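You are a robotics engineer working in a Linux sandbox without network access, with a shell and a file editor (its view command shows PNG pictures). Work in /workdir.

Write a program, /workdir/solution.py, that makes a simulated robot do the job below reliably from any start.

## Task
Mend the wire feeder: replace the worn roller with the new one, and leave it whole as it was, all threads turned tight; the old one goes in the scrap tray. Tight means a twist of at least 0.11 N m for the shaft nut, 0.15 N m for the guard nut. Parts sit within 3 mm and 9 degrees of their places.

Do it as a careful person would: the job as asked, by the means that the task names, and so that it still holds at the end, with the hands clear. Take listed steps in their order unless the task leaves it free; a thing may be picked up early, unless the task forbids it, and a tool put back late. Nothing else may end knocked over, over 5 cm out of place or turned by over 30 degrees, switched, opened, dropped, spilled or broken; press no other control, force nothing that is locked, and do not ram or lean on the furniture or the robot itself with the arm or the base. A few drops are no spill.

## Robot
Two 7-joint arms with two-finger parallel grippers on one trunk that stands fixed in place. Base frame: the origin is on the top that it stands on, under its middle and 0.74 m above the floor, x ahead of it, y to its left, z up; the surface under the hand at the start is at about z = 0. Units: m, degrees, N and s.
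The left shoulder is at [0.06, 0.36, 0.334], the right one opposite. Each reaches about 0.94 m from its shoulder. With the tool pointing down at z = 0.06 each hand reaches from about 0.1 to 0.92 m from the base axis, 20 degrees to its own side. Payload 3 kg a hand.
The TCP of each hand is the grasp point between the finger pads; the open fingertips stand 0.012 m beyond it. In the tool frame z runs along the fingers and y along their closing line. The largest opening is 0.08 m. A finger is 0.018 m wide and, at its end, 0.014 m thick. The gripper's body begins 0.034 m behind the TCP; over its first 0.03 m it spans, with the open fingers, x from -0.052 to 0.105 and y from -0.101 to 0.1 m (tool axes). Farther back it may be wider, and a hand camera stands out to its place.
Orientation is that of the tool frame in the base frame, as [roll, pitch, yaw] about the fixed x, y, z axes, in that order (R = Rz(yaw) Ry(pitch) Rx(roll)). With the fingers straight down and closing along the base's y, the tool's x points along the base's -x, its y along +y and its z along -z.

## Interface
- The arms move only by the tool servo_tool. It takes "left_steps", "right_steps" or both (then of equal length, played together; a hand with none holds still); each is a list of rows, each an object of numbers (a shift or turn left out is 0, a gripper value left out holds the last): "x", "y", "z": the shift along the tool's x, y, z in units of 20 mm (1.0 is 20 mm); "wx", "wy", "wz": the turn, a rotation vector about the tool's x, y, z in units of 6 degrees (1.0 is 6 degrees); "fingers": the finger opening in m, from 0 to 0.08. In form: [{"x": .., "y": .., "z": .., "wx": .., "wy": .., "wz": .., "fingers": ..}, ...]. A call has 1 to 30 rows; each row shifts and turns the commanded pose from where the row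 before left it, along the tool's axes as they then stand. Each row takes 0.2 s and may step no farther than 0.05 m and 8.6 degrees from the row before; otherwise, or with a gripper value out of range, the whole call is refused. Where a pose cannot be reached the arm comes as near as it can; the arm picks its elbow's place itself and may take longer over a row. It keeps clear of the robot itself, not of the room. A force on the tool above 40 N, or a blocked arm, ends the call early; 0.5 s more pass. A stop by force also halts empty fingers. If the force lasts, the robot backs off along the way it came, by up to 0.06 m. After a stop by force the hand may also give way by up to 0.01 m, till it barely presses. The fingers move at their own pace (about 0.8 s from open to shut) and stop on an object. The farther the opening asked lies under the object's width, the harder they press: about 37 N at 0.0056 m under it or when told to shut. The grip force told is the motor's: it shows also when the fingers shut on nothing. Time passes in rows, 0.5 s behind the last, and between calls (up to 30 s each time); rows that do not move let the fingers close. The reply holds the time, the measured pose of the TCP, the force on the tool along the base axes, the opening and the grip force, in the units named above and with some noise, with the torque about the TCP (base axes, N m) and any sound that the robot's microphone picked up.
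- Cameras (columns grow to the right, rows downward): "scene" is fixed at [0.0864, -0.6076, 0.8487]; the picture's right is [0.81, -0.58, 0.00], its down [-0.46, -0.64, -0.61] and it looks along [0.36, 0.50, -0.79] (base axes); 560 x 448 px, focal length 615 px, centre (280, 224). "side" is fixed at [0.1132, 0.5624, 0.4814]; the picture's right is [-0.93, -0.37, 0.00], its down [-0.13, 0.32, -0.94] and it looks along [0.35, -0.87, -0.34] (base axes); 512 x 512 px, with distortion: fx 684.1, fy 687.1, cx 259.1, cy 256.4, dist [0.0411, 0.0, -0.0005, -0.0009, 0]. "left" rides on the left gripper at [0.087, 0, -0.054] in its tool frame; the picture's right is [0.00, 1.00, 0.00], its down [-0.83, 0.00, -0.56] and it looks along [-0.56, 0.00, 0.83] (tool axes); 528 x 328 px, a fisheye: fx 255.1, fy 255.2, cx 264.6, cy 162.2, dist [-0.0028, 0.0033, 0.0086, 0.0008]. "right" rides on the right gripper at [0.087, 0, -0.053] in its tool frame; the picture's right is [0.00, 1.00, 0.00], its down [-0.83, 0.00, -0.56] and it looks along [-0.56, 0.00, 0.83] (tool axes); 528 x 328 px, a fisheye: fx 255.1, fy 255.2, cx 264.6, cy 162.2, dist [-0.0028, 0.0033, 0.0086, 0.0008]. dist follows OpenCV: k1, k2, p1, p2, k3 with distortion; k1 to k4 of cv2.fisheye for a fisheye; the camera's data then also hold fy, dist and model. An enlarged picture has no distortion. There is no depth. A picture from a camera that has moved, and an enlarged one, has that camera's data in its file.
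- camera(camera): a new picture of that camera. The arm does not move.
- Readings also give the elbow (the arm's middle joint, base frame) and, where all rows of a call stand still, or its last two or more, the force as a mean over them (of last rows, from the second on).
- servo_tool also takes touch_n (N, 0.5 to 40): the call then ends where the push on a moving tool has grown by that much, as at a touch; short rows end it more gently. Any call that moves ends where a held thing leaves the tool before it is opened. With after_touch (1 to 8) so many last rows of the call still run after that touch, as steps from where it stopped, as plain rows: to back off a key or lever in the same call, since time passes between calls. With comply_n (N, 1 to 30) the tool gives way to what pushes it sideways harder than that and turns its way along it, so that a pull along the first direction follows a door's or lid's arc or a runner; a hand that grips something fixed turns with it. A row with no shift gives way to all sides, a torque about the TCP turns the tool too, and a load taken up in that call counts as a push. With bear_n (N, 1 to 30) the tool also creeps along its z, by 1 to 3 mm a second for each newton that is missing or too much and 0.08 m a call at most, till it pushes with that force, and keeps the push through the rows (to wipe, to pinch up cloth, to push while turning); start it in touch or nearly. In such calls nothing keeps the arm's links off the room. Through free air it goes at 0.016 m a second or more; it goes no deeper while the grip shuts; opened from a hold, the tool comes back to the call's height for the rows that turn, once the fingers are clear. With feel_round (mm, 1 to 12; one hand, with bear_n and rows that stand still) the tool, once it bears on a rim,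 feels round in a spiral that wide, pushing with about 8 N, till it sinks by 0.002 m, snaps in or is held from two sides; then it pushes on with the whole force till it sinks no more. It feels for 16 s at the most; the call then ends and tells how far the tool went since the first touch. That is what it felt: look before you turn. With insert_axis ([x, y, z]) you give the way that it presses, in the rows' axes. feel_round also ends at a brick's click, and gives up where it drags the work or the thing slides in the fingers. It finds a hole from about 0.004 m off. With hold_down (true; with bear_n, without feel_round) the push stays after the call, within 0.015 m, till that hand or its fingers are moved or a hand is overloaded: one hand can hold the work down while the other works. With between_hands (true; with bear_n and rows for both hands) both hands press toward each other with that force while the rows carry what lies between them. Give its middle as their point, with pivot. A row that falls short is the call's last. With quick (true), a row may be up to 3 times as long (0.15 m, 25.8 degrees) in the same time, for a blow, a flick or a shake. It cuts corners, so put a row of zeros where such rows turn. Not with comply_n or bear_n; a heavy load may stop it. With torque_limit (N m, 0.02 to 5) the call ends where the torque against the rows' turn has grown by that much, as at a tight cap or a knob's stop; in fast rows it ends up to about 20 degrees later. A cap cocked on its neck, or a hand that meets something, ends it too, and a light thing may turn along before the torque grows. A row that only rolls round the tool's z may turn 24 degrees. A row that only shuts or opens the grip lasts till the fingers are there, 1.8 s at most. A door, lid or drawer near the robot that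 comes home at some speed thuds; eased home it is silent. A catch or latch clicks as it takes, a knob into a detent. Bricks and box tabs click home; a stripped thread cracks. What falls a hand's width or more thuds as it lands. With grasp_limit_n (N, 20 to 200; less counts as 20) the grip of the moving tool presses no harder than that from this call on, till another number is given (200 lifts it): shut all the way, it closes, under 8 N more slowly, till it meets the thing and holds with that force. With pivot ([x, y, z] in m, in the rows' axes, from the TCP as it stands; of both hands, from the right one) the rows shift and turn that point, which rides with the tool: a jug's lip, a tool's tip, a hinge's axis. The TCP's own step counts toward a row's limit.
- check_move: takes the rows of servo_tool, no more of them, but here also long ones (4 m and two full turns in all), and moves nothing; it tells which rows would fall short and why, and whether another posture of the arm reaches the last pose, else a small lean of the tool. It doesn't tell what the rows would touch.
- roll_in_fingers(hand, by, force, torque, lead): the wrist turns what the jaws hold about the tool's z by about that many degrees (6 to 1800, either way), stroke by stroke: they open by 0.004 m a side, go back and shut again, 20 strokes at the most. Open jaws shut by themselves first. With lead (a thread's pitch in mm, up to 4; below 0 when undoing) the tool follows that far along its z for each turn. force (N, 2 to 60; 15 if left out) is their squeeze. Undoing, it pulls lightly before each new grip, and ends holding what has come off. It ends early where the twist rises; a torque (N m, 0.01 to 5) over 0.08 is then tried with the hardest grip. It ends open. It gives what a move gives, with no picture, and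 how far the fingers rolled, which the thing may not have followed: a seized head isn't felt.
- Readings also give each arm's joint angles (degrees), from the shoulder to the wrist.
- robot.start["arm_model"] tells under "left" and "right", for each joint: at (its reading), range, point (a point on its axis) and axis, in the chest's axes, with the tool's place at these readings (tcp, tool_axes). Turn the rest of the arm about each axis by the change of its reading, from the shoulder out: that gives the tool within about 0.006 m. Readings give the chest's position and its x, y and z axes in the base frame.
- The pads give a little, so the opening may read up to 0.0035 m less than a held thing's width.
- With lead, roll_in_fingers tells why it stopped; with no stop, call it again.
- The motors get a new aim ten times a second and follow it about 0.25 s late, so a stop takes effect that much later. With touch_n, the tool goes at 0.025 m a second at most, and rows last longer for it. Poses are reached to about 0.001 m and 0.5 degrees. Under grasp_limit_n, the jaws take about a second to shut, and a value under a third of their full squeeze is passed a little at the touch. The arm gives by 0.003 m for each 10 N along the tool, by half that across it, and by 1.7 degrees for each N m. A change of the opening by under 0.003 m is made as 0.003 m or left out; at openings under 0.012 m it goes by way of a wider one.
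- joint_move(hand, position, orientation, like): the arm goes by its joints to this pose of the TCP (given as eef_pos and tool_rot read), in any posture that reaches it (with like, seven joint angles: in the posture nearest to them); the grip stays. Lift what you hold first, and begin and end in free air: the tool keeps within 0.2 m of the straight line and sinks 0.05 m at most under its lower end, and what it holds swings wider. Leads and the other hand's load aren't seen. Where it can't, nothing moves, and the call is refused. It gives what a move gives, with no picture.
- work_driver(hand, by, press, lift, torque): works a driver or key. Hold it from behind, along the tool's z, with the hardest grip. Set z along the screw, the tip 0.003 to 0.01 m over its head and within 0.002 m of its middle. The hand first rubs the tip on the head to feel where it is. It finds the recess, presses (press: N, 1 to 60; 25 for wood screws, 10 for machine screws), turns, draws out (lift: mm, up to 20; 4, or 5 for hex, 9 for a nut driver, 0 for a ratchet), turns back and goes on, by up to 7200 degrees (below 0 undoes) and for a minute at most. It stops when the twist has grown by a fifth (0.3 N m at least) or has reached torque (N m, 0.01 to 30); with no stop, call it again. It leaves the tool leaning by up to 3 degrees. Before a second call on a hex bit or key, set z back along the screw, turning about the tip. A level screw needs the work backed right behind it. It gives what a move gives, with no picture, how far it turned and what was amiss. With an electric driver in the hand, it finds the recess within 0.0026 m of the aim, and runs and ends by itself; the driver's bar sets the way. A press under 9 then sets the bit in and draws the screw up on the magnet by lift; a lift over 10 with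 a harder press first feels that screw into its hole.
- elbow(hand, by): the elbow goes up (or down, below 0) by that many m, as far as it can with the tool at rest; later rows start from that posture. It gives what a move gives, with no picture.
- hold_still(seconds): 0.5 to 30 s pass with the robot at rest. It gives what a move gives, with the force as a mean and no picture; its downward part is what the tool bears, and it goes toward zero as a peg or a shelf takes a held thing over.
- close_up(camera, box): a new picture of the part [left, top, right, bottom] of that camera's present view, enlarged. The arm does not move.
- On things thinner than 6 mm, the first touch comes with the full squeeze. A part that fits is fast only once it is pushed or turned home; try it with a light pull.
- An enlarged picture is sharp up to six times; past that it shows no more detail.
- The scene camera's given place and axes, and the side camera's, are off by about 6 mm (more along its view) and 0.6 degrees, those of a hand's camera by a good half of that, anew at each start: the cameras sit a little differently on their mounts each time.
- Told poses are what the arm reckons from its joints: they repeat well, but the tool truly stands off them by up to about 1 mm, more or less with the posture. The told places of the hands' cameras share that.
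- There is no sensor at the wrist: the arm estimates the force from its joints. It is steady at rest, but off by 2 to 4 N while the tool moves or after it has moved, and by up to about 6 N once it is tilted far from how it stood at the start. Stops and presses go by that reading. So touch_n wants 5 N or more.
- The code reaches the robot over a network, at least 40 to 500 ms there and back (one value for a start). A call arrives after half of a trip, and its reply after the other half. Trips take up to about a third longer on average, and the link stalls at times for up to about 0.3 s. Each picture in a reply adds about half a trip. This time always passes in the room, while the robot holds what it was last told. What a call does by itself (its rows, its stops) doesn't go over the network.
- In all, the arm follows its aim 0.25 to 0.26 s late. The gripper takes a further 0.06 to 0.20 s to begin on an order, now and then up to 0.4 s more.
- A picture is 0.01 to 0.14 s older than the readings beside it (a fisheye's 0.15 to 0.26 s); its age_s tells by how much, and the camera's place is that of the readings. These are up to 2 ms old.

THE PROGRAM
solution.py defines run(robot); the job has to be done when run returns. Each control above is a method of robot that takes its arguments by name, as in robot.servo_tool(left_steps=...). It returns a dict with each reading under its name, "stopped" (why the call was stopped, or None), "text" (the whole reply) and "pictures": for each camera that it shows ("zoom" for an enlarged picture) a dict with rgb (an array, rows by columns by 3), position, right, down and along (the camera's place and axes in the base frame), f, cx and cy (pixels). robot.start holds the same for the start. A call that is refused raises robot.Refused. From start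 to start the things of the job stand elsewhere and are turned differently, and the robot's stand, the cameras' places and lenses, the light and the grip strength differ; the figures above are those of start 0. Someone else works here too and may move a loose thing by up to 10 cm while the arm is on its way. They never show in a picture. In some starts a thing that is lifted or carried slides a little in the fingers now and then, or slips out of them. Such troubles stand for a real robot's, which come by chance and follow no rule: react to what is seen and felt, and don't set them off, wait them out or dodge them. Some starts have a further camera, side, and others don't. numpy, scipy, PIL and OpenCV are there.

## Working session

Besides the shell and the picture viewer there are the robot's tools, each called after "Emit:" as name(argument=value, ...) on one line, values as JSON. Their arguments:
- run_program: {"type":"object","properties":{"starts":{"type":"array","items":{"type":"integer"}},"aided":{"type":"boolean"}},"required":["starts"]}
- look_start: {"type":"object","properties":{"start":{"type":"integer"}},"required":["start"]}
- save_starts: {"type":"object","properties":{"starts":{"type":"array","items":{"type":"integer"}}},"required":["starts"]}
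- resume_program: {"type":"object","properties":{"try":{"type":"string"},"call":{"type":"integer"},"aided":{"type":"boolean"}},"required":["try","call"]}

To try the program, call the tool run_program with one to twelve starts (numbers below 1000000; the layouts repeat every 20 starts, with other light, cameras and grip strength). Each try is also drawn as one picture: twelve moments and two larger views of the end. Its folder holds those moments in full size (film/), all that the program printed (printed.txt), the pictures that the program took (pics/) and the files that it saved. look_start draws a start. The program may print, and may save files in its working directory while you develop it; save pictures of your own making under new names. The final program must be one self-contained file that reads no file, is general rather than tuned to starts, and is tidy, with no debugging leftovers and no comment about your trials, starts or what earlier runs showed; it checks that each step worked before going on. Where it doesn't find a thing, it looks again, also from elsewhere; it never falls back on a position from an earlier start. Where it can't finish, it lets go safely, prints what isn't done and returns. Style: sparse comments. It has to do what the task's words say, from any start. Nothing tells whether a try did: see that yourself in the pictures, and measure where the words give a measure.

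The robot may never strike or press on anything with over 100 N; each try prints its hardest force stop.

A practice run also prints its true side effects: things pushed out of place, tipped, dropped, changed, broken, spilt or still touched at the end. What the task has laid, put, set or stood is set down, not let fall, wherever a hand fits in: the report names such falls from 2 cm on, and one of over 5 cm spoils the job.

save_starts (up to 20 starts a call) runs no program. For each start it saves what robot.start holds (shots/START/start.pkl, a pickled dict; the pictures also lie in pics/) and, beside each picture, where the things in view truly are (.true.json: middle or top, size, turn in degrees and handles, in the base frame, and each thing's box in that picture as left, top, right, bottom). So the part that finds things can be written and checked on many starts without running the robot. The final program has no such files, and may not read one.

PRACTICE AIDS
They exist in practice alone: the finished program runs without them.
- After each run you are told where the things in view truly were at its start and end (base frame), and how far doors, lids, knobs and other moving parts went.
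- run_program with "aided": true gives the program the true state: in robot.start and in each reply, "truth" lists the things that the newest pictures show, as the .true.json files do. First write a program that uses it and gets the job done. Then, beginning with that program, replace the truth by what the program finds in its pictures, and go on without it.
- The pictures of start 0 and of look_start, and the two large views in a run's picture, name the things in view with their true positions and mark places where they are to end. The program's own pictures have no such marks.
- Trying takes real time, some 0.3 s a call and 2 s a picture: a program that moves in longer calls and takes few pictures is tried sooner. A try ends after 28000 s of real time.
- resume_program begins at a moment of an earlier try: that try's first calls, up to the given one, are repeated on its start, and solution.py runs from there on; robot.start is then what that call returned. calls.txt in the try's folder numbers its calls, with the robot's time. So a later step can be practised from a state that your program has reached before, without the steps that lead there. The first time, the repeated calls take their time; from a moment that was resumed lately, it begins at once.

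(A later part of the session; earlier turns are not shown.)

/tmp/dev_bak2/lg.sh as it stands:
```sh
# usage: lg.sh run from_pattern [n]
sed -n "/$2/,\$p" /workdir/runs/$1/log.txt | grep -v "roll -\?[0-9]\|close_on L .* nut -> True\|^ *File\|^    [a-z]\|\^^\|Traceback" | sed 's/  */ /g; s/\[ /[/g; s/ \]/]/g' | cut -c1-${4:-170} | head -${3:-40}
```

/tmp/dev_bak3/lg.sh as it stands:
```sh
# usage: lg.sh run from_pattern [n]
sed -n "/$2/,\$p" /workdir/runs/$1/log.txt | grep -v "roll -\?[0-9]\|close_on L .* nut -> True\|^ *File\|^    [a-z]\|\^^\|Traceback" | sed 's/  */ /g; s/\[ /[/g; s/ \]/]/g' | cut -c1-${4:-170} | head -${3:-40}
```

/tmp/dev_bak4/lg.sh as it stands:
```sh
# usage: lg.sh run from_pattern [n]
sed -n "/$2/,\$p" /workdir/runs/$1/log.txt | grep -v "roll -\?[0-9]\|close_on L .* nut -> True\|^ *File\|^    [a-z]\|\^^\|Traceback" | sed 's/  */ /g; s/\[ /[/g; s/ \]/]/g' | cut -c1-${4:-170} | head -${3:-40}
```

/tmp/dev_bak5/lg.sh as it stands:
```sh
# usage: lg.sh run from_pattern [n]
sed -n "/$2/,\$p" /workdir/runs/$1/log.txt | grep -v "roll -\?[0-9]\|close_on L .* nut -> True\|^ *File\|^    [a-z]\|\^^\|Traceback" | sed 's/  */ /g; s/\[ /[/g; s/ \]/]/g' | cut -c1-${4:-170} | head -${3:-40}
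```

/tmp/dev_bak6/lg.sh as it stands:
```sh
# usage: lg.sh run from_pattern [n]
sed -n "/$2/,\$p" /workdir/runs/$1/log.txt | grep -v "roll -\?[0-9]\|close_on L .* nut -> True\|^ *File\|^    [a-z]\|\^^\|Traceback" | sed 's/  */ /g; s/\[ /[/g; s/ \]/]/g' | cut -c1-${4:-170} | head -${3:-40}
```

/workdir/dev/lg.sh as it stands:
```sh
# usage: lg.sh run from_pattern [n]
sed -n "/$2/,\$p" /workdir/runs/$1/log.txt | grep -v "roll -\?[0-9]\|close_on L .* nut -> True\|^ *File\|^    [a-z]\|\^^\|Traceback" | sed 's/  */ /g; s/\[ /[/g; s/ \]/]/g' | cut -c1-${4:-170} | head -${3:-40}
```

```bash
cd /workdir; ls; ls dev; wc -l dev/*.py dev/[a-g]_* 2>/dev/null; bash dev/lg.sh 063_start463 "remove worn" 60 220
```

```text
__pycache__
dev
dev_bak1
lst.py
m1.png
m2.png
pics
runs
shots
solution.py
start0
a_head.py
b_view.py
c_find.py
d_part.py
e_arm.py
ed.py
f_room.py
g_job.py
kin.py
lg.sh
lib.py
lm.py
mk.sh
mont.py
old
t
x_drops.py
x_rest.py
x_stress.py
x_t.py
x_yoke.py
y_drop.py
z_dbg.py
   132 dev/a_head.py
    90 dev/b_view.py
   226 dev/c_find.py
   110 dev/d_part.py
   219 dev/e_arm.py
    15 dev/ed.py
   123 dev/f_room.py
   769 dev/g_job.py
    53 dev/kin.py
    92 dev/lib.py
    13 dev/lm.py
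    14 dev/mont.py
    35 dev/x_drops.py
    23 dev/x_rest.py
    33 dev/x_stress.py
    22 dev/x_t.py
    15 dev/x_yoke.py
    30 dev/y_drop.py
    99 dev/z_dbg.py
   132 dev/a_head.py
    90 dev/b_view.py
   226 dev/c_find.py
   110 dev/d_part.py
   219 dev/e_arm.py
   123 dev/f_room.py
   769 dev/g_job.py
  3782 total
 396.5 > remove worn roller #199
 402.6 creep 0.0680 -> False | tcp [369. -129.8 68.5] F [0.4 0. 0.7] w 0.0491 q3 -22
 404.3 close_on L worn roller -> True | tcp [368.5 -130. 68.2] F [-2.2 -0.9 0.5] w 0.0376 q3 -22 | est [368.4 -130.1 49.] 0 t0 held true [368 -130 57] y-90.0 t0
 410.0 creep 0.1062 -> False | tcp [369.2 -129.8 106.] F [0.9 0.5 -2.1] w 0.0376 q3 -24
 410.0 draw_up L worn roller -> None | tcp [369.2 -129.8 106.] F [0.9 0.5 -2.1] w 0.0376 q3 -24 | est [368.4 -130.1 49.] 0 t0 held true [369 -130 95] y-90.0 t0
 410.0 > scrap L worn roller #205
 410.0 choose L [1176] worn roller -> ([236. -211.9 23.2] y-111/p0 0.0454)
 413.0 #207 servo_tool STOP stopped in row 9 (left hand): the held thing left the tool; the commanded pose is now the measured one
 414.5 SLIP worn roller [275.6 -148.6 65.1]
 414.5 > search worn roller #208
 414.5 > locate worn roller [275.6 -148.6 65.1] 0.0343 #208
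 431.8 fit_pose 3 views 0.71 [286.8 -156.6 17.8] t89 true [287 -157 18] y24.0 t90
 431.8 locate -> (0.1901 [283.8 -149.2 17.7] y-68/p-91) | est [275.6 -148.6 65.1] -12 t0 lost true [287 -157 18] y24.0 t90
 431.8 > pick L worn roller #221
 431.8 choose L [440] worn roller -> None
 431.8 > drag L worn roller #221
 431.8 choose L [0] worn roller -> None
 431.8 drag -> False | tcp [309.9 -168.4 170.4] F [0.7 0.1 0.1] w 0.0797 q3 -8 | est [283.8 -149.2 17.7] -68 t89 loose true [287 -157 18] y24.0 t90
 431.8 > pick R worn roller #221
 446.0 choose R [440] worn roller -> None
 446.0 > drag R worn roller #223
 446.0 choose R [0] worn roller -> None
 446.0 drag -> False | tcp [300.7 -619.8 380.9] F [-0.7 -0.5 -2.1] w 0.0801 q3 -31 | est [283.8 -149.2 17.7] -68 t89 loose true [287 -157 18] y24.0 t90
<run_path>.OutOfReach: the worn roller is out of reach

During handling of the above exception, another exception occurred:

<run_path>.OutOfReach: the worn roller is out of reach

 450.8 end [368.4 -130.1 0.] 0.12430406389046805
```

```bash
cd /workdir; cat dev/g_job*
```

```text
class Job:
    def __init__(self, robot):
        self.parts = make_parts()
        _, self.guard, self.yoke, _, _, self.worn, self.new = self.parts
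        self.going_off, self.going_on = self.parts[:-1], (self.new, *self.parts[4::-1])
        self.new.state = 'lost'
        self.room = Room(self.parts)
        self.left, self.right = Arm(robot, 'left', self.room), Arm(robot, 'right', self.room)
        self.first_views = self.first_shift = None
        self.fitted, self.tried = [], []

    def use(self, arm):
        """Clears the way for one arm, and gives its hand room to turn."""
        other = self.left if arm is self.right else self.right
        other.stand_by()
        if self.room.table is not None and not arm.load and apart(arm.p, other.base) < 0.27:
            arm.hover(self.room.on_feeder((*CASE[0], arm.p[2])), arm.aim_R)
        return arm

    # Looking

    def overviews(self, arm, shift):
        views = []
        for p, yaw in OVERVIEWS:
            arm.rise(0.3)
            arm.hover(np.add(p, shift), facing(yaw), fingers=0.08)
            views.append(arm.look())
        return views

    def balance(self, arm, views):
        """Takes the table's colour as the camera's white."""
        samples = [view.sample(grid((0.25, -0.1), 0.2, 0.005, 0)) for view in views]
        table = np.median(np.concatenate([rgb[seen] for rgb, seen in samples]), axis=0)
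        arm.white = table if arm.white is None else table * arm.white
        for view in views:
            view.rgb /= table

    def survey(self):
        arm, room = self.use(self.left), self.room
        for shift in SHIFTS:
            views = self.overviews(arm, shift)
            self.balance(arm, views)
            score, room.shaft, room.yaw = find_feeder(views)
            if score < 0.25 or not (self.measure_feeder() or self.measure_feeder()):
                continue
            for view in views:
                view.mount(arm.fix)
            score, room.tray, room.tray_yaw = find_tray(views, WORK, 0.35)
            if score > 0.5:
                break
        else:
            raise Stuck('the feeder and the tray were not both found')
        for part in self.going_off:
            self.seated(part)
        room.chart(table_map(views))
        self.first_views, self.first_shift = views, shift
        self.search(self.new)

    def measure_feeder(self):
        arm, room = self.left, self.room
        deck, views = room.on_feeder((*PLATE[0], DECK)), []
        for yaw in (-180, -90, 0):
            R = facing(room.yaw + yaw, 10)
            arm.hover(deck - R @ (EYE + 0.225 * GAZE), R)
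            views.append(arm.look(deck, 0.09))
        fit, shaft, yaw, fix = fit_deck(views, room.shaft, room.yaw, arm.fix)
        if fit > 0.4:
            room.shaft, room.yaw, arm.fix = shaft, yaw, fix
        return fit > 0.62

    def seated(self, part):
        part.state, part.p, part.R = 'seated', self.room.on_feeder(part.seat), turn('z', self.room.yaw)

    def inspect(self, arm, part, near, span):
        """Looks for a part that stands within span of a place; notes where it is if it's there."""
        near = at(near, self.room.floor(near))
        view = arm.look(near + UP * part.height / 2, span + part.reach + 0.006)
        yaw = heading(part.R)
        turns = [turn('z', yaw + a) for a in range(-90, 90, 6)] if part.plan else [np.eye(3)]
        score, p, R = match_outline(view, part, near, span, turns, 0.0006)
        if score < 0.42:
            return False
        turns = [turn('z', a) @ R for a in range(-4, 5)] if part.plan else [R]
        score, p, R = match_outline(view, part, p, 0.002, turns, 0.0002)
        if part is self.new:
            score, top, yaw = match_square(view, p + UP * part.height, 0.005)
            p, R = at(top, p[2]), turn('z', yaw)
        if score > 0.55:
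            part.lay(p, R)
        return score > 0.55

    def look_round(self, arm, p, radius):
        """Three pictures of a place, from sides as far apart as can be had."""
        room, options, views = self.room, [], []
        prisms = room.prisms(None)
        inward = [at(q - p, 0) / max(apart(q, p), 0.001) for q in (arm.base, room.shaft)]
        for yaw in range(-180, 180, 30):
            R = facing(yaw)
            shifts = [0.04 * R[:, 0], 0 * UP] + [k * way for way in inward for k in (0.06, 0.12)]
            for cost, shift in zip((0, 0.3, 1, 2, 1.1, 2.1), shifts):
                for z in (max(TRAVEL, p[2] + 0.13), 0.24):
                    tcp = at(p, z) + shift
                    eye = tcp + R @ EYE
                    ahead = R.T @ (p - eye) / np.linalg.norm(p - eye)
                    if ahead @ GAZE < 0.8 or ahead[0] < -0.72 or room.gap(tcp + hand_shape(0.08) @ R.T, prisms) < 0.01:
                        continue
                    sight = p + np.linspace(0.05, 0.5, 14)[:, None] * (eye - p)
                    blocked = room.off_feeder(p) > 0 and room.gap(sight, prisms[:len(FITTINGS)]) < 0.004
                    strain = abs(arm.wrist_for(tcp, R) - arm.wrist_middle)
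                    if strain < 150 and 0.24 < apart(tcp, arm.base) < 0.79:
                        options.append((cost + 10 * z + 4 * blocked + strain / 300, eye, tcp, R))
        while options and len(views) < 3:
            options.sort(key=lambda o: o[0] + sum(5 * ramp(apart(o[1], view.p), 0.17, 0.0) for view in views))
            _, _, tcp, R = options.pop(0)
            if arm.reaches((at(tcp, max(tcp[2], arm.p[2])), R)) and arm.hover(tcp, R, fingers=0.08):
                views.append(arm.look(p, radius))
        return views

    def locate(self, part, near, span):
        """How well the part is seen within span of a place, lying any way round (above 0: surely), and its pose."""
        room = self.room
        near = at(near, room.floor(near) + 0.015)
        views = self.look_round(self.use(self.left), near, span + part.radius + 0.016)
        if len(views) < 2:
            return -1.0, None, None
        score, p, R = fit_pose(views, part, near, span, lambda points: room.relief(points, part, -0.0015))
        solid = max(part.opaque, key=np.ptp)
        inside = p + (0.7 * solid + 0.3 * solid.mean(0)) @ R.T
        hue = blend(views, inside[None], grey if part.plan or part is self.new else part.tone).mean()
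        return score - np.interp(part.radius, (0.008, 0.012, 0.035), (0.62, 0.55, 0.46)) - 0.5 * (hue < 0.35), p, R

    def classify(self, part):
        """Notes it where a part that was found sits on its pin or stands on the table."""
        room, p, tilt = self.room, part.p, tilt_of(part.R)
        middle, seat = p + part.R[:, 2] * part.height / 2, room.on_feeder(part.seat)
        raised = middle[2] - part.height / 2 - seat[2]
        aligned = not part.plan or abs(wrap(heading(part.R) - room.yaw, part.period)) < 6
        if apart(middle, seat) < 0.003 and aligned and tilt < 12 and -0.003 < raised < 0.003 + THREAD * bool(part.tight):
            self.seated(part)
            part.p[2] += np.clip(raised, 0, THREAD * bool(part.tight))
        elif tilt < (9 if part.recline else 14) and middle[2] - part.height / 2 < room.floor(p) + 0.003 < DECK:
            part.lay(at(part.middle(), room.floor(p)), turn('z', heading(part.R)))

    def lookalikes(self, part, views):
        """Places on the table where the views show something of the part's colour and shape."""
        room = self.room
        turns = [turn('z', a) for a in range(0, 180, 30)] if part.plan else [np.eye(3)]
        free = (room.table > 0) & (room.relief(MAP, part, 0.003) < 0.005)
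        found = []
        for view in views * 2:
            allowed = lambda points: on_map(free, points) & ~room.hides(view.p, points)
            score, p, _ = match_outline(view, part, at(WORK, 0), 0.42, turns, 0.0015, allowed)
            free &= apart(MAP, p) > 0.02
            found.append((score, p))
        return [p for score, p in sorted(found, key=lambda f: -f[0]) if score > 0.25][:4]

    def newcomers(self, part, views):
        """Places where the views show something that wasn't there at first."""
        room = self.room
        known = (room.relief(MAP, part, 0.008) > 0.01) & (room.off_feeder(MAP) > 0.008)
        deck = slab(MAP, room.on_feeder(PLATE[0]), np.add(PLATE[1], 0.015), room.yaw) < 0
        change = change_map(self.first_views, views) * np.where(known, 0.3, 1) * ~deck * (room.unknown < 0.03)
        for _ in range(4):
            p = MAP[np.unravel_index(change.argmax(), change.shape)]
            if change.max() > 0.03:
                yield p
            change[apart(MAP, p) < 0.025 + part.radius / 2] = 0

    def places(self, part):
        """Where to look for a lost part, and how far round, the likeliest place first."""
        room, arm, last = self.room, self.left, part.p
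        span, deck = 0.018 + part.radius / 3, (room.on_feeder(PLATE[0]), 0.07)
        if last is None:
            yield from ((p, span) for p in self.lookalikes(part, self.first_views))
        else:
            fell_on_feeder = room.off_feeder(last) < 0.01
            yield deck if fell_on_feeder else (last, span + 0.01)
            yield from ((p, span) for p in self.newcomers(part, self.overviews(arm, self.first_shift)))
            yield (last, span + 0.01) if fell_on_feeder else deck
        for shift in SHIFTS[1:]:
            yield from ((p, span) for p in self.lookalikes(part, self.overviews(arm, shift)))

    def search(self, part):
        """Finds a lost part; failing a sure sighting, a fair one near its last place is left to the jaws to prove."""
        part.state, best = 'lost', (-0.13, None, None)
        for near, span in self.places(part):
            score, p, R = self.locate(part, near, span)
            if score > 0:
                break
            if p is not None and part.p is not None:
                score -= 0.5 * apart(p, part.p)
            best = max(best, (score, p, R), key=lambda sighting: sighting[0])
        else:
            _, p, R = best
        if p is None:
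            raise Stuck(f'the {part.name} was not found')
        if part is self.guard and R[:, 0] @ part.R[:, 0] < 0:
            R = R @ turn('z', 180)
        part.lay(p, R)
        self.classify(part)

    def still_there(self, arm, part):
        view = arm.look(part.middle(), part.reach + 0.012)
        if part is self.yoke:
            return np.mean(view.misses(part, part.p[None], part.R[None]) < 0.002) > 0.65
        if part is self.new:
            score, p, _ = match_square(view, part.p + UP * part.height, 0.008)
        else:
            score, p, _ = match_outline(view, part, part.p, 0.008, [part.R], 0.0004)
        return score > 0.4 and apart(p, part.p) < 0.003

    # Taking and setting down

    def hardship(self, arm, p, R, opening, prisms):
        wrist, strain = apart(p - 0.2 * R[:, 2], arm.base), abs(arm.wrist_for(p, R) - arm.wrist_middle)
        if strain > 158 or not 0.22 < wrist < 0.82:
            return np.inf
        hand = p + hand_shape(opening) @ R.T
        gap = self.room.gap(hand, prisms)
        crowded = min(apart(hand, other.base).min() for other in (self.left, self.right))
        repeats = sum(np.linalg.norm(p - q) < 0.008 and angle(R, S) < 14 for q, S in self.tried)
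        return (np.inf if gap < 0.001 else max(0.0, 0.008 - gap) * 500) + ramp(strain, 120, 160) + 3 * (
            ramp(wrist, 0.77, 0.8) + ramp(wrist, 0.32, 0.27) + 2 * ramp(crowded, 0.17, 0.12) + repeats)

    def choose(self, arm, options, skip, limit=50):
        """The best of the (cost, place, turn, opening) options that is clear of the room and in reach."""
        prisms, failed = self.room.prisms(skip), []
        queue = sorted((option[0], k, False) for k, option in enumerate(options))
        while queue and queue[0][0] < np.inf and len(failed) < limit:
            cost, k, weighed = heapq.heappop(queue)
            p, R, opening = options[k][1:4]
            if not weighed:
                heapq.heappush(queue, (cost + self.hardship(arm, p, R, opening, prisms), k, True))
            elif not any(np.trace(R.T @ S) > 2.975 and apart(p, q) < 0.015 for q, S in failed):
                corners = [*arm.detour(arm.p, p), p]
                high = max(arm.aim_p[2], self.room.headroom(arm.p, *corners))
                if arm.reaches((at(arm.aim_p, high), arm.aim_R), *((at(q, high), R) for q in corners), (p, R)):
                    return options[k][1:]
                failed.append((p, R))
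        return None

    def fits_seat(self, part, twist):
        """Whether a part held like this goes on with the hand's usual turn over the feeder."""
        R = facing(-90) @ twist
        return R[2, 2] > 0.997 and abs(wrap(heading(R), part.period)) < 3

    def grasps(self, part):
        """Grips across the part's axis; those that leave it least askew when it's set down cost least."""
        stands, options = part.stands(), []
        for a in part.sides or range(-180, 180, 6 if stands else 15):
            for pitch in range(-24, 49, 6) if stands or part is self.guard else range(-180, 180, 6):
                R = part.R @ facing(a, pitch)
                lean = 180 - tilt_of(R)
                if lean > 50 or abs(R[2, 1]) > 0.7:
                    continue
                p = part.middle() - PINCH * R[:, 2]
                p[2] += np.clip(self.room.floor(p) + 0.0017 - (p + hand_shape(part.width) @ R.T)[:, 2].min(), 0, 0.011)
                upright = wrap(pitch, 180) if len(part.solids) == 1 else pitch
                cost = lean / 12 + abs(wrap(heading(R) - self.room.yaw - part.hand_yaw)) / 180 + 4 * abs(R[2, 1])
                cost += 4 * bool(part.sides and a != part.hand_yaw)
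                if stands:
                    cost += 6 * (not self.fits_seat(part, R.T @ part.R))
                elif part is self.yoke:
                    askew = abs(wrap(45 + (pitch if a == part.hand_yaw else -pitch)) - 45 - YOKE_SLANT)
                    cost += askew / 3 + 5 * (askew > 18)
                else:
                    cost += abs(upright - np.clip(upright, *LEANS)) / 4 + abs(upright) / 30
                options += [(cost, p, R, min(part.width + 0.014, 0.08)), (cost + 1, p, R, part.width + 0.007)]
                if not stands and lean < 25:
                    options += [(cost + 3, p + at(R[:, 0], 0) * k, R, part.width + 0.007) for k in (-0.005, 0.005)]
        return options

    def drags(self, part):
        """Ways to draw a part into the open, with the shut fingertips on its top."""
        room, moves, options = self.room, [], []
        points, prisms = part.p + part.wires[0, ::3] @ part.R.T, room.prisms(part)
        centre, low, high = points.mean(0), points[:, 2].min(), points[:, 2].max()
        top = at(points[points[:, 2] > high - 0.002].mean(0), high)
        around = grid(centre, 0.21, 0.0015, 0)
        heights = room.relief(around, part, -0.001)
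        under = lambda q: on_map(heights, q, around[0, 0], 0.0015)
        grips = sorted((grip for grip in self.grasps(part) if tilt_of(grip[2]) > 160), key=lambda grip: grip[0])
< truncated lines 285-438 >
...      cost = min(abs(tilt - part.recline), 60) / 20 + 20 * (ramp(tilt, -15, -30) + ramp(tilt, 105, 120))
            behind = (side @ R[:, 0] > 0) != (-135 < tilt < -27)
            z = self.resting(part, spots[0], R)[2]
            cost += abs(pitch) / 30
            options += [(cost + more, at(spot, z), R, 0.08) for more, spot in zip(toil[k - 6 * behind], spots)]
        return self.put_down(arm, part, options)

    def turn_aside(self, arm, R):
        """Makes a wide turn with the load beside the feeder rather than over it, and clear of the other arm."""
        places = [self.room.on_feeder((GATE - 0.025, y)) for y in np.arange(0, 0.14, 0.01)]
        p = next((p for p in places if apart(p, self.right.base) > 0.28), places[-1])
        return angle(arm.R, R) < 70 or arm.carry(p, arm.aim_R) and arm.carry(p, R)

    def prop_up(self, arm, part):
        """Stands a part that would topple with its heavy side against the feeder's case; tells whether it did."""
        room, options = self.room, []
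        R = turn('z', room.yaw + 180) @ part.twist.T
        for y in np.arange(-0.042, 0.08, 0.006):
            spot = room.on_feeder((WALL - part.plan[0] - 0.004, y))
            space = room.clearance(spot + part.points @ (R @ part.twist).T, part).min()
            if space > 0.006:
                options.append((200 * max(0.035 - space, 0) + 10 * abs(y), self.resting(part, spot, R), R, 0.08))
        plan = tilt_of(R) > 150 and self.choose(arm, options, part)
        return plan and self.turn_aside(arm, R) and self.set_down(arm, part, plan, turn('z', room.yaw) @ [0.008, 0, 0])

    def take(self, part):
        """Gets a loose part into the left hand, with the right one's help where it lies out of reach."""
        for _ in range(8):
            try:
                if part.state != 'loose' or self.pick(self.left, part):
                    return
            except OutOfReach:
                if self.pick(self.right, part):
                    self.park(self.right, part, self.left)
        raise Stuck(f'the {part.name} could not be picked up')

    def stand_up(self, part):
        for _ in range(6):
            if part.state != 'loose' or part.stands():
                return
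            self.take(part)
            if part.state == 'held':
                self.park(self.left, part)
        raise Stuck(f'the {part.name} could not be stood up')

    def find_tray_again(self, arm):
        room = self.room
        self.use(arm)
        way = at(room.tray - arm.base, 0)
        p = at(arm.base, 0.28) + way * np.clip(np.linalg.norm(way), 0.36, 0.7) / np.linalg.norm(way)
        for yaw in (0, 90, -90):
            arm.hover(p, facing(arm.bearing(p) + 180 * (np.linalg.norm(way) > 0.7 or np.linalg.norm(way) < 0.36) + yaw))
            score, tray, tray_yaw = find_tray([arm.look()], room.tray, 0.13)
            if score > 0.6:
                room.tray, room.tray_yaw = tray, tray_yaw
                return
        raise Stuck('the tray was not found')

    def put_in_tray(self, arm, part):
        room = self.room
        level, bearing = pitch_of(part.twist.T), arm.bearing(room.tray)
        options = []
        for shift in ((0, 0), *product((0.018, -0.018), (0, 0.012, -0.012))):
            spot = room.tray + turn('z', room.tray_yaw) @ [*shift, 0]
            for tilt in (0, 12, -12, 22, -22, 32, -32):
                lean = turn('z', bearing) @ turn('y', tilt) @ turn('z', -bearing)
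                for yaw in range(0, 360, 15):
                    R = lean @ facing(room.tray_yaw + yaw, level)
                    cost = abs(tilt) / 12 + 50 * np.hypot(*shift)
                    options.append((cost, self.resting(part, spot, R), R, part.width + 0.008))
        plan = self.choose(arm, options, part)
        if plan is None:
            raise OutOfReach('the tray is out of reach')
        return self.set_down(arm, part, plan)

    def scrap(self, arm, part):
        for _ in range(8):
            if part.state == 'held' or self.pick(arm, part):
                placed = self.put_in_tray(arm, part)
                if placed and part.stands() and not self.inspect(arm, part, part.p, 0.012):
                    self.search(part)
                self.find_tray_again(arm)
                if placed and self.room.off_tray(part.p) < -0.012:
                    part.state = 'scrapped'
                    return
        raise Stuck(f'the {part.name} does not stay in the tray')

    # Work on the feeder

    def seat_pose(self, part, yaw=None):
        yaw = self.room.yaw + part.hand_yaw if yaw is None else yaw
        return self.room.on_feeder(part.seat) + UP * (part.waist + PINCH), facing(yaw)

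    def reach_for(self, arm, part, yaw=None):
        p, R = self.seat_pose(part, yaw)
        p[2] += part.p[2] - part.seat[2]
        if not arm.hover(p, R, fingers=min(part.width + 0.012, 0.08)):
            raise Stuck(f'the {part.name} is out of reach')
        arm.go(at(p, part.p[2] + part.height + 0.024), R, step=0.02)
        return not arm.creep(p[2], step=0.005, touch=8)

    def lift_off(self, arm, part):
        for _ in range(3):
            if self.reach_for(arm, part) and self.close_on(arm, part):
                self.draw_up(arm, part)
                return
            arm.grip(part.width + 0.014)
        raise Stuck(f'the {part.name} could not be taken off')

    def draw_up(self, arm, part):
        """Lifts the held part off its pin, a little to the side where it catches. One that jams is pressed back down."""
        arm.sync()
        foot, low = arm.p + 1.8 * self.leeway(part), arm.p[2] - 0.012
        clear = part.tip + 0.004 + part.lift(arm.R @ part.twist) - (arm.R @ part.offset)[2]
        for shift in (0, 0.001, -0.0007, 0.002, -0.0015, 0):
            arm.go(foot + turn('z', self.room.yaw) @ [shift, 0, 0], touch_n=20)
            if not arm.creep(max(clear, arm.p[2] + 0.004), touch=12):
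                return
            foot[2] = max(foot[2], arm.p[2] - 0.003)
        self.tried.append((arm.p, arm.R))
        arm.creep(low, touch=10)
        arm.grip(part.width + 0.008)
        part.state = 'lost'
        if apart(part.middle(), self.room.on_feeder(part.seat)) < 0.006:
            self.height_of(arm, part)
        raise Slipped(part)

    def leeway(self, part):
        """The yoke passes close by the shaft nut, so it's kept to its pins' far side."""
        return turn('z', self.room.yaw) @ [0.001 * (part is self.yoke), 0, 0]

    def unscrew(self, arm, nut):
        if not self.reach_for(arm, nut, arm.easy_yaw(nut.p) - STROKE / 2):
            raise Stuck(f'the {nut.name} could not be gripped')
        p = arm.aim_p.copy()
        for _ in range(16):
            if not self.close_on(arm, nut):
                raise Stuck(f'the {nut.name} could not be gripped')
            z = arm.p[2]
            arm.wind(STROKE / 2, -PULL)
            if arm.p[2] > z + 0.7 * PULL and arm.force[2] > -4:
                self.draw_up(arm, nut)
                return
            nut.state, nut.p[2] = 'seated', min(nut.p[2] + STROKE / 360 * LEAD, nut.seat[2] + THREAD)
            arm.grip(nut.width + 0.01)
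            arm.go(at(p, nut.p[2] + nut.waist + PINCH), touch_n=20)
            arm.wind(-STROKE / 2)
        raise Stuck(f'the {nut.name} does not come off')

    def slide_on(self, arm, part):
        """Lowers the held part over its pin, down to its seat or to the start of its thread."""
        rest = at(self.room.on_feeder(part.seat), part.seat[2] + THREAD * bool(part.tight))
        R = turn('z', self.room.yaw) @ part.twist.T if part is self.yoke else self.seat_pose(part)[1]
        goal = rest - R @ part.offset
        if not (self.choose(arm, [(0, goal, R, 0.078)], part) if part is self.yoke else self.fits_seat(part, part.twist)):
            return False
        start = goal + UP * (part.tip - rest[2] + 0.008) + self.leeway(part)
        if part is self.yoke:
            self.turn_aside(arm, R)
        if not arm.carry(start, R):
            return False
        for shift in (0, 0.003, -0.003):
            aside = R[:, 0] * [shift, shift, 0]
            arm.go(start + aside + UP * 0.004, R, step=0.015)
            if part is self.yoke and not arm.creep(start[2] - 0.011):
                arm.go(arm.aim_p - self.leeway(part), touch_n=10)
            if self.sink(arm, part, goal[2]) and abs((arm.p - goal) @ R[:, 1]) < 0.003:
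                return True
            arm.creep(start[2], step=0.005, touch=15)
        return False

    def sink(self, arm, part, z):
        """Feels the held part down till the hand is at a height; tells whether it got there."""
        for _ in range(3):
            arm.creep(z - 0.004)
            if arm.p[2] < z + 0.0016:
                return True
            width = 2 if part is self.yoke else 3
            arm.servo([{'z': 0.0}] * 5, bear_n=8, feel_round=width, insert_axis=(-arm.aim_R[2]).tolist())
            arm.sync()
            # The part may have slid down in the fingers, so the hand stops a little early.
            if 'two sides' in (arm.stopped or '') and arm.p[2] < z + 0.007:
                return True
        return False

    def twist_of(self, arm, idle):
        """Drags the shut jaws round the knurl of a nut that is home; gives the peak torque over the idle one."""
        torques = []
        for _ in range(24):
            arm.roll(5)
            torques.append(arm.torque[2])
        ripple = np.mean(np.array(torques) * np.exp(1j * np.radians(60 * np.arange(24))))
        return np.mean(torques) - idle + 2 * abs(ripple)

    def screw_down(self, arm, nut):
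        home, idle = self.seat_pose(nut)[0], []
        p = at(arm.aim_p, home[2] + THREAD)
        arm.wind(-STROKE / 2, 0.0015)
        for stroke in range(16):
            idle.append(arm.torque[2])
            arm.grip(nut.width + 0.01)
            p[2] = max(p[2] - STROKE / 360 * LEAD, home[2])
            arm.go(p, touch_n=20)
            arm.wind(STROKE / 2)
            if not self.close_on(arm, nut):
                nut.state = 'lost'
                raise Slipped(nut)
            if stroke * STROKE >= 360 * THREAD / LEAD:
                twist = self.twist_of(arm, np.mean(idle[:8]))
                if twist > nut.tight + 0.02:
                    print(f'The {nut.name} is tight at {twist:.2f} N m.')
                    return
            arm.wind(-STROKE / 2, 0.001)
        raise Stuck(f'the {nut.name} does not get tight')

    def height_of(self, arm, part):
        """How far over its seat the part's foot is, by a touch on its top."""
        p, R = self.seat_pose(part)
        z = part.seat[2] + part.height + 0.012
        arm.rise(0.14)
        arm.go(at(p, max(arm.aim_p[2], 0.14)), R, fingers=0.01 if part.tip > z - 0.012 else 0.0)
        if not arm.creep(z + 0.01, step=0.005, touch=8):
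            arm.creep(z - 0.005)
        height = arm.p[2] - z
        arm.rise()
        return height

    def persist(self, step, part):
        """Does a step, and goes on with it from where the part lands if it slips."""
        for _ in range(8):
            try:
                if part.state == 'lost':
                    self.search(part)
                if part is not self.yoke:
                    self.stand_up(part)
                return step(part)
            except Slipped:
                print(f'The {part.name} slipped out of the fingers.')
        raise Stuck(f'the {part.name} keeps slipping')

    def remove(self, part):
        arm = self.use(self.left)
        for _ in range(5):
            if part.state == 'seated' and part is not self.yoke:
                (self.unscrew if part.tight else self.lift_off)(arm, part)
            elif part.state != 'held' and self.room.off_feeder(part.middle()) < 0:
                self.pick(arm, part)
            else:
                break
        else:
            raise Stuck(f'the {part.name} could not be taken off')
        if part is self.worn:
            try:
                self.scrap(arm, part)
            except OutOfReach:
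                if arm.load:
                    self.park(arm, part, self.right)
        elif arm.load:
            self.park(arm, part)

    def fit(self, part):
        for _ in range(8):
            arm = self.use(self.left)
            if part is not self.yoke:
                self.stand_up(part)
            self.take(part)
            if part.state == 'seated':
                if not (self.reach_for(arm, part) and self.close_on(arm, part)):
                    self.search(part)
                    continue
                arm.creep(arm.p[2] - 0.004, touch=10)
            elif not self.slide_on(arm, part):
                self.park(arm, part)
                continue
            self.seated(part)
            # The yoke stands as high beside its pins as on them.
            astray = part is self.yoke and apart(arm.p + arm.R @ part.offset, part.p) > 0.003
            if part.tight:
                self.screw_down(arm, part)
            arm.grip(part.width + 0.01)
            self.seated(part)
            if abs(self.height_of(arm, part)) < 0.002 and not astray:
                return
            self.search(part)
        raise Stuck(f'the {part.name} does not go on')

    def finish_scrapping(self, part):
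        if part.state != 'scrapped':
            self.scrap(self.right, part)

    def work(self):
        self.survey()
        for part in self.going_off:
            self.persist(self.remove, part)
        for part in self.going_on:
            self.persist(self.fit, part)
            self.fitted.append(part)
        self.persist(self.finish_scrapping, self.worn)

    def let_go(self, arm):
        """Leaves a held part on its pin if it's there, else on the table, and takes the hand clear."""
        part = arm.load
        with suppress(Stuck, Slipped):
            foot = arm.p + arm.R @ part.offset if part else None
            if part and (foot[2] > part.tip or apart(foot, self.room.on_feeder(part.seat)) > 0.005):
                self.park(self.use(arm), part)
        with suppress(Slipped):
            if arm.load and arm.p[2] > TRAVEL:
                arm.hover(self.room.on_feeder(PLATE[0]), arm.aim_R)
            if arm.load:
                arm.creep(PINCH + 0.008, step=0.004)
        arm.grip(arm.width + 0.012)
        arm.stand_by()

    def undone(self):
        steps = [f'fit the {part.name}' for part in self.going_on if part not in self.fitted]
        return steps + ['put the worn roller in the tray'] * (self.worn.state != 'scrapped')


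def run(robot):
    job = Job(robot)
    try:
        job.work()
    except (Stuck, robot.Refused) as trouble:
        print(f'Stopped: {trouble}. Not done: {", ".join(job.undone())}.')
        for arm in sorted((job.left, job.right), key=lambda arm: arm.p[2]):
            with suppress(robot.Refused):
                job.let_go(arm)
    else:
        job.left.stand_by()
        job.right.stand_by()
        print('The feeder is mended.')
```

```bash
cd /workdir; sed -n 270,445p dev/g_job.py
```

```text
                options += [(cost, p, R, min(part.width + 0.014, 0.08)), (cost + 1, p, R, part.width + 0.007)]
                if not stands and lean < 25:
                    options += [(cost + 3, p + at(R[:, 0], 0) * k, R, part.width + 0.007) for k in (-0.005, 0.005)]
        return options

    def drags(self, part):
        """Ways to draw a part into the open, with the shut fingertips on its top."""
        room, moves, options = self.room, [], []
        points, prisms = part.p + part.wires[0, ::3] @ part.R.T, room.prisms(part)
        centre, low, high = points.mean(0), points[:, 2].min(), points[:, 2].max()
        top = at(points[points[:, 2] > high - 0.002].mean(0), high)
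        around = grid(centre, 0.21, 0.0015, 0)
        heights = room.relief(around, part, -0.001)
        under = lambda q: on_map(heights, q, around[0, 0], 0.0015)
        grips = sorted((grip for grip in self.grasps(part) if tilt_of(grip[2]) > 160), key=lambda grip: grip[0])
        hands = [p + hand_shape(opening) @ R.T for _, p, R, opening in grips[:24]]
        for way, length in product(range(0, 360, 15), (0.015, 0.03, 0.06, 0.09)):
            travel = turn('z', room.yaw + way)[:, 0] * length
            swept, end = points + np.linspace(0.005 / length, 1, 12)[:, None, None] * travel, centre + travel
            if (under(swept) > swept[..., 2] + 0.003).any() or on_map(room.table, end) < part.radius + 0.02:
                continue
            near, far = (under(grid(end, half, half / 12, 0)) - low for half in (part.radius + 0.018, 0.105))
            falls = under(end + travel * 0.012 / length) < low - 0.012
            freed = any(room.gap(hand + travel, prisms) > 0.003 for hand in hands)
            crowding = 40 * np.mean(near > 0.004) + 20 * np.mean(far > 0.04)
            moves.append((crowding + 10 * length + 20 * falls - 10 * freed, travel))
        moves.sort(key=lambda move: move[0])
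        for yaw, pitch in product(range(0, 360, 30), (0, 20, -20)):
            R = facing(room.yaw + yaw, pitch)
            hand = hand_shape(0.0) @ R.T
            tip = hand[hand[:, 2] < hand[:, 2].min() + 0.001].mean(0)
            for (cost, travel), aside in product(moves[:8], (0, 0.005)):
                p = top - tip + travel * aside / np.linalg.norm(travel)
                if all(room.gap(p + k * travel + hand, prisms) > 0.001 for k in (0, 0.5, 1)):
                    options.append((cost + abs(pitch) / 10 + 200 * aside, p, R, 0.0, travel))
        return options

    def drag(self, arm, part):
        """Moves a part out of a place where the jaws can't get round it; tells whether it could try."""
        plan = 0.28 < apart(part.p, arm.base) < 0.79 and self.choose(arm, self.drags(part), part)
        if not plan:
            return False
        p, R, opening, travel = plan
        self.tried.append((p, R))
        arm.hover(p, R, fingers=opening)
        if not arm.creep(p[2] + 0.008, step=0.004, touch=8) and arm.creep(p[2] - 0.01, step=0.001):
            arm.go(arm.aim_p + travel, R, step=0.003, bear_n=4)
            arm.sync()
        arm.rise()
        self.search(part)
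        return True

    def close_on(self, arm, part):
        arm.grip()
        if not arm.holds(part):
            return False
        p, R = part.p + arm.R[:, 1] * ((arm.p - part.middle()) @ arm.R[:, 1]), part.R
        if len(part.solids) == 1 and R[:, 2] @ arm.R[:, 2] > 0:
            p, R = p + R[:, 2] * part.height, R @ turn('x', 180)
        part.offset, part.twist = arm.R.T @ (p - arm.p), arm.R.T @ R
        part.state, arm.load = 'held', part
        return True

    def pick(self, arm, part):
        """Takes a loose part, following it if it's moved meanwhile; tells whether it was taken."""
        plan = self.choose(self.use(arm), self.grasps(part), part)
        if plan is None:
            if self.drag(arm, part):
                return False
            raise OutOfReach(f'the {part.name} is out of reach')
        p, R, opening = plan
        arm.hover(p, R, fingers=opening)
        if part.stands():
            was, turned = part.p, heading(part.R)
            if arm.white is None:
                self.balance(arm, [arm.look()])
            self.inspect(arm, part, was, 0.012)
            if apart(part.p, was) > 0.006 or abs(wrap(heading(part.R) - turned, part.period)) > 2.5:
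                return False
            p = p + part.p - was
        way = UP - R[:, 1] * R[2, 1]
        arm.go(p + way * (0.038 if part.stands() else 0.06), R, step=0.02)
        checked = any(np.linalg.norm(p - q) < 0.006 for q, _ in self.tried)
        if checked or not (part.stands() or part is self.yoke) or self.still_there(arm, part):
            arm.creep(p[2], step=0.004, touch=8, way=way)
            if arm.p[2] < p[2] + 0.003 and self.close_on(arm, part):
                if self.room.off_feeder(p) < 0:
                    self.draw_up(arm, part)
                return True
            arm.grip(opening)
        self.tried.append((p, R))
        arm.creep(p[2] + 0.038, step=0.005, touch=15, way=way)
        self.search(part)
        return False

    def set_down(self, arm, part, plan, shove=None):
        """Lets the held part go once it rests where planned; tells whether it did."""
        p, R, opening = plan
        if not arm.carry(p, R) or not arm.go(at(p, min(arm.aim_p[2], p[2] + 0.04)), R, step=0.02):
            return False
        if arm.creep(p[2] + 0.012, step=0.005, touch=8) or not arm.creep(p[2] - 0.008, step=0.001):
            return False
        if shove is not None:
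            arm.go(arm.aim_p + UP * 0.001)
            arm.go(arm.aim_p + shove, step=0.001, touch_n=8)
            arm.creep(arm.p[2] - 0.003, step=0.001)
        part.lay(arm.p + arm.R @ part.offset, arm.R @ part.twist)
        arm.grip(opening)
        arm.rise()
        if tilt_of(part.R) < 5 and (shove is not None or not part.recline):
            part.lay(at(part.p, self.room.floor(part.p)), turn('z', heading(part.R)))
        else:
            self.search(part)
        return True

    def resting(self, part, spot, R):
        """The TCP's place when the held part rests on a spot."""
        turned = R @ part.twist
        return at(spot, self.room.floor(spot) + part.lift(turned)) - R @ part.offset

    def put_down(self, arm, part, options):
        for _ in range(4):
            plan = self.choose(arm, options, part)
            if plan is None or self.set_down(arm, part, plan):
                return plan is not None
            options = [option for option in options if apart(option[1], plan[0]) > 0.02]
        return False

    def park(self, arm, part, *others):
        if part.recline:
            parked = self.prop_up(arm, part) or self.lay_down(arm, part)
        else:
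            parked = self.stand_down(arm, part, others)
        if not parked:
            raise Stuck(f'there is no room to set the {part.name} down')

    def stand_down(self, arm, part, others):
        """Sets the held part on the table, as nearly upright as the hand can lean; tells whether it did."""
        best, spots = pitch_of(part.twist.T), self.room.free_spots({arm, *others}, part)
        pitches = {np.clip(best, *np.multiply(LEANS, k)) for k in (1, 0.7, 0.4, 0)}
        for pitch in sorted(pitches, key=lambda a: abs(a - best)):
            options = []
            for (rank, (spot, yaw)), a in product(enumerate(spots), part.sides or range(-180, 180, 15)):
                R = facing(yaw + a, pitch)
                cost = abs(arm.wrist_for(spot, R) - arm.wrist_for(arm.p, arm.R)) / 180 + 20 * rank
                options.append((cost, self.resting(part, spot, R), R, min(part.width + 0.012, 0.08)))
            if self.put_down(arm, part, options):
                return True
        return False

    def lay_down(self, arm, part):
        """Lays a part that reclines where the next grip can lean far toward its top, tipped over if it lay otherwise."""
        room, prisms, options = self.room, self.room.prisms(part), []
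        spots = MAP[::7, ::7].reshape(-1, 3) + UP * 0.022
        free = np.minimum(room.clearance(spots, part), room.off_feeder(spots)) > 0.044
        spots = spots[free & (apart(spots, room.shaft) < 0.33) & (spots[:, 0] > 0.12)]

        def regrip(spot, yaw):
            return min(12, *(self.hardship(self.left, spot, facing(yaw, lean), 0.08, prisms) + (42 - lean) / 3
                             for lean in (42, 32)))

        toil = np.array([[regrip(spot, yaw) for spot in spots] for yaw in range(0, 360, 30)], float)
        toil += 30 * np.maximum(0.175 - spots[:, 0], 0) + 5 * apart(spots, arm.p)
        for pitch, k in product((-35, -25, -12, 0, 16, 32, 48), range(12)):
            R = facing(30 * k, pitch)
            turned = R @ part.twist
            side = np.cross(UP, turned[:, 1])
            tilt = np.degrees(np.arctan2(turned[:, 2] @ side, turned[2, 2]))
            cost = min(abs(tilt - part.recline), 60) / 20 + 20 * (ramp(tilt, -15, -30) + ramp(tilt, 105, 120))
            behind = (side @ R[:, 0] > 0) != (-135 < tilt < -27)
            z = self.resting(part, spots[0], R)[2]
            cost += abs(pitch) / 30
            options += [(cost + more, at(spot, z), R, 0.08) for more, spot in zip(toil[k - 6 * behind], spots)]
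        return self.put_down(arm, part, options)

    def turn_aside(self, arm, R):
```

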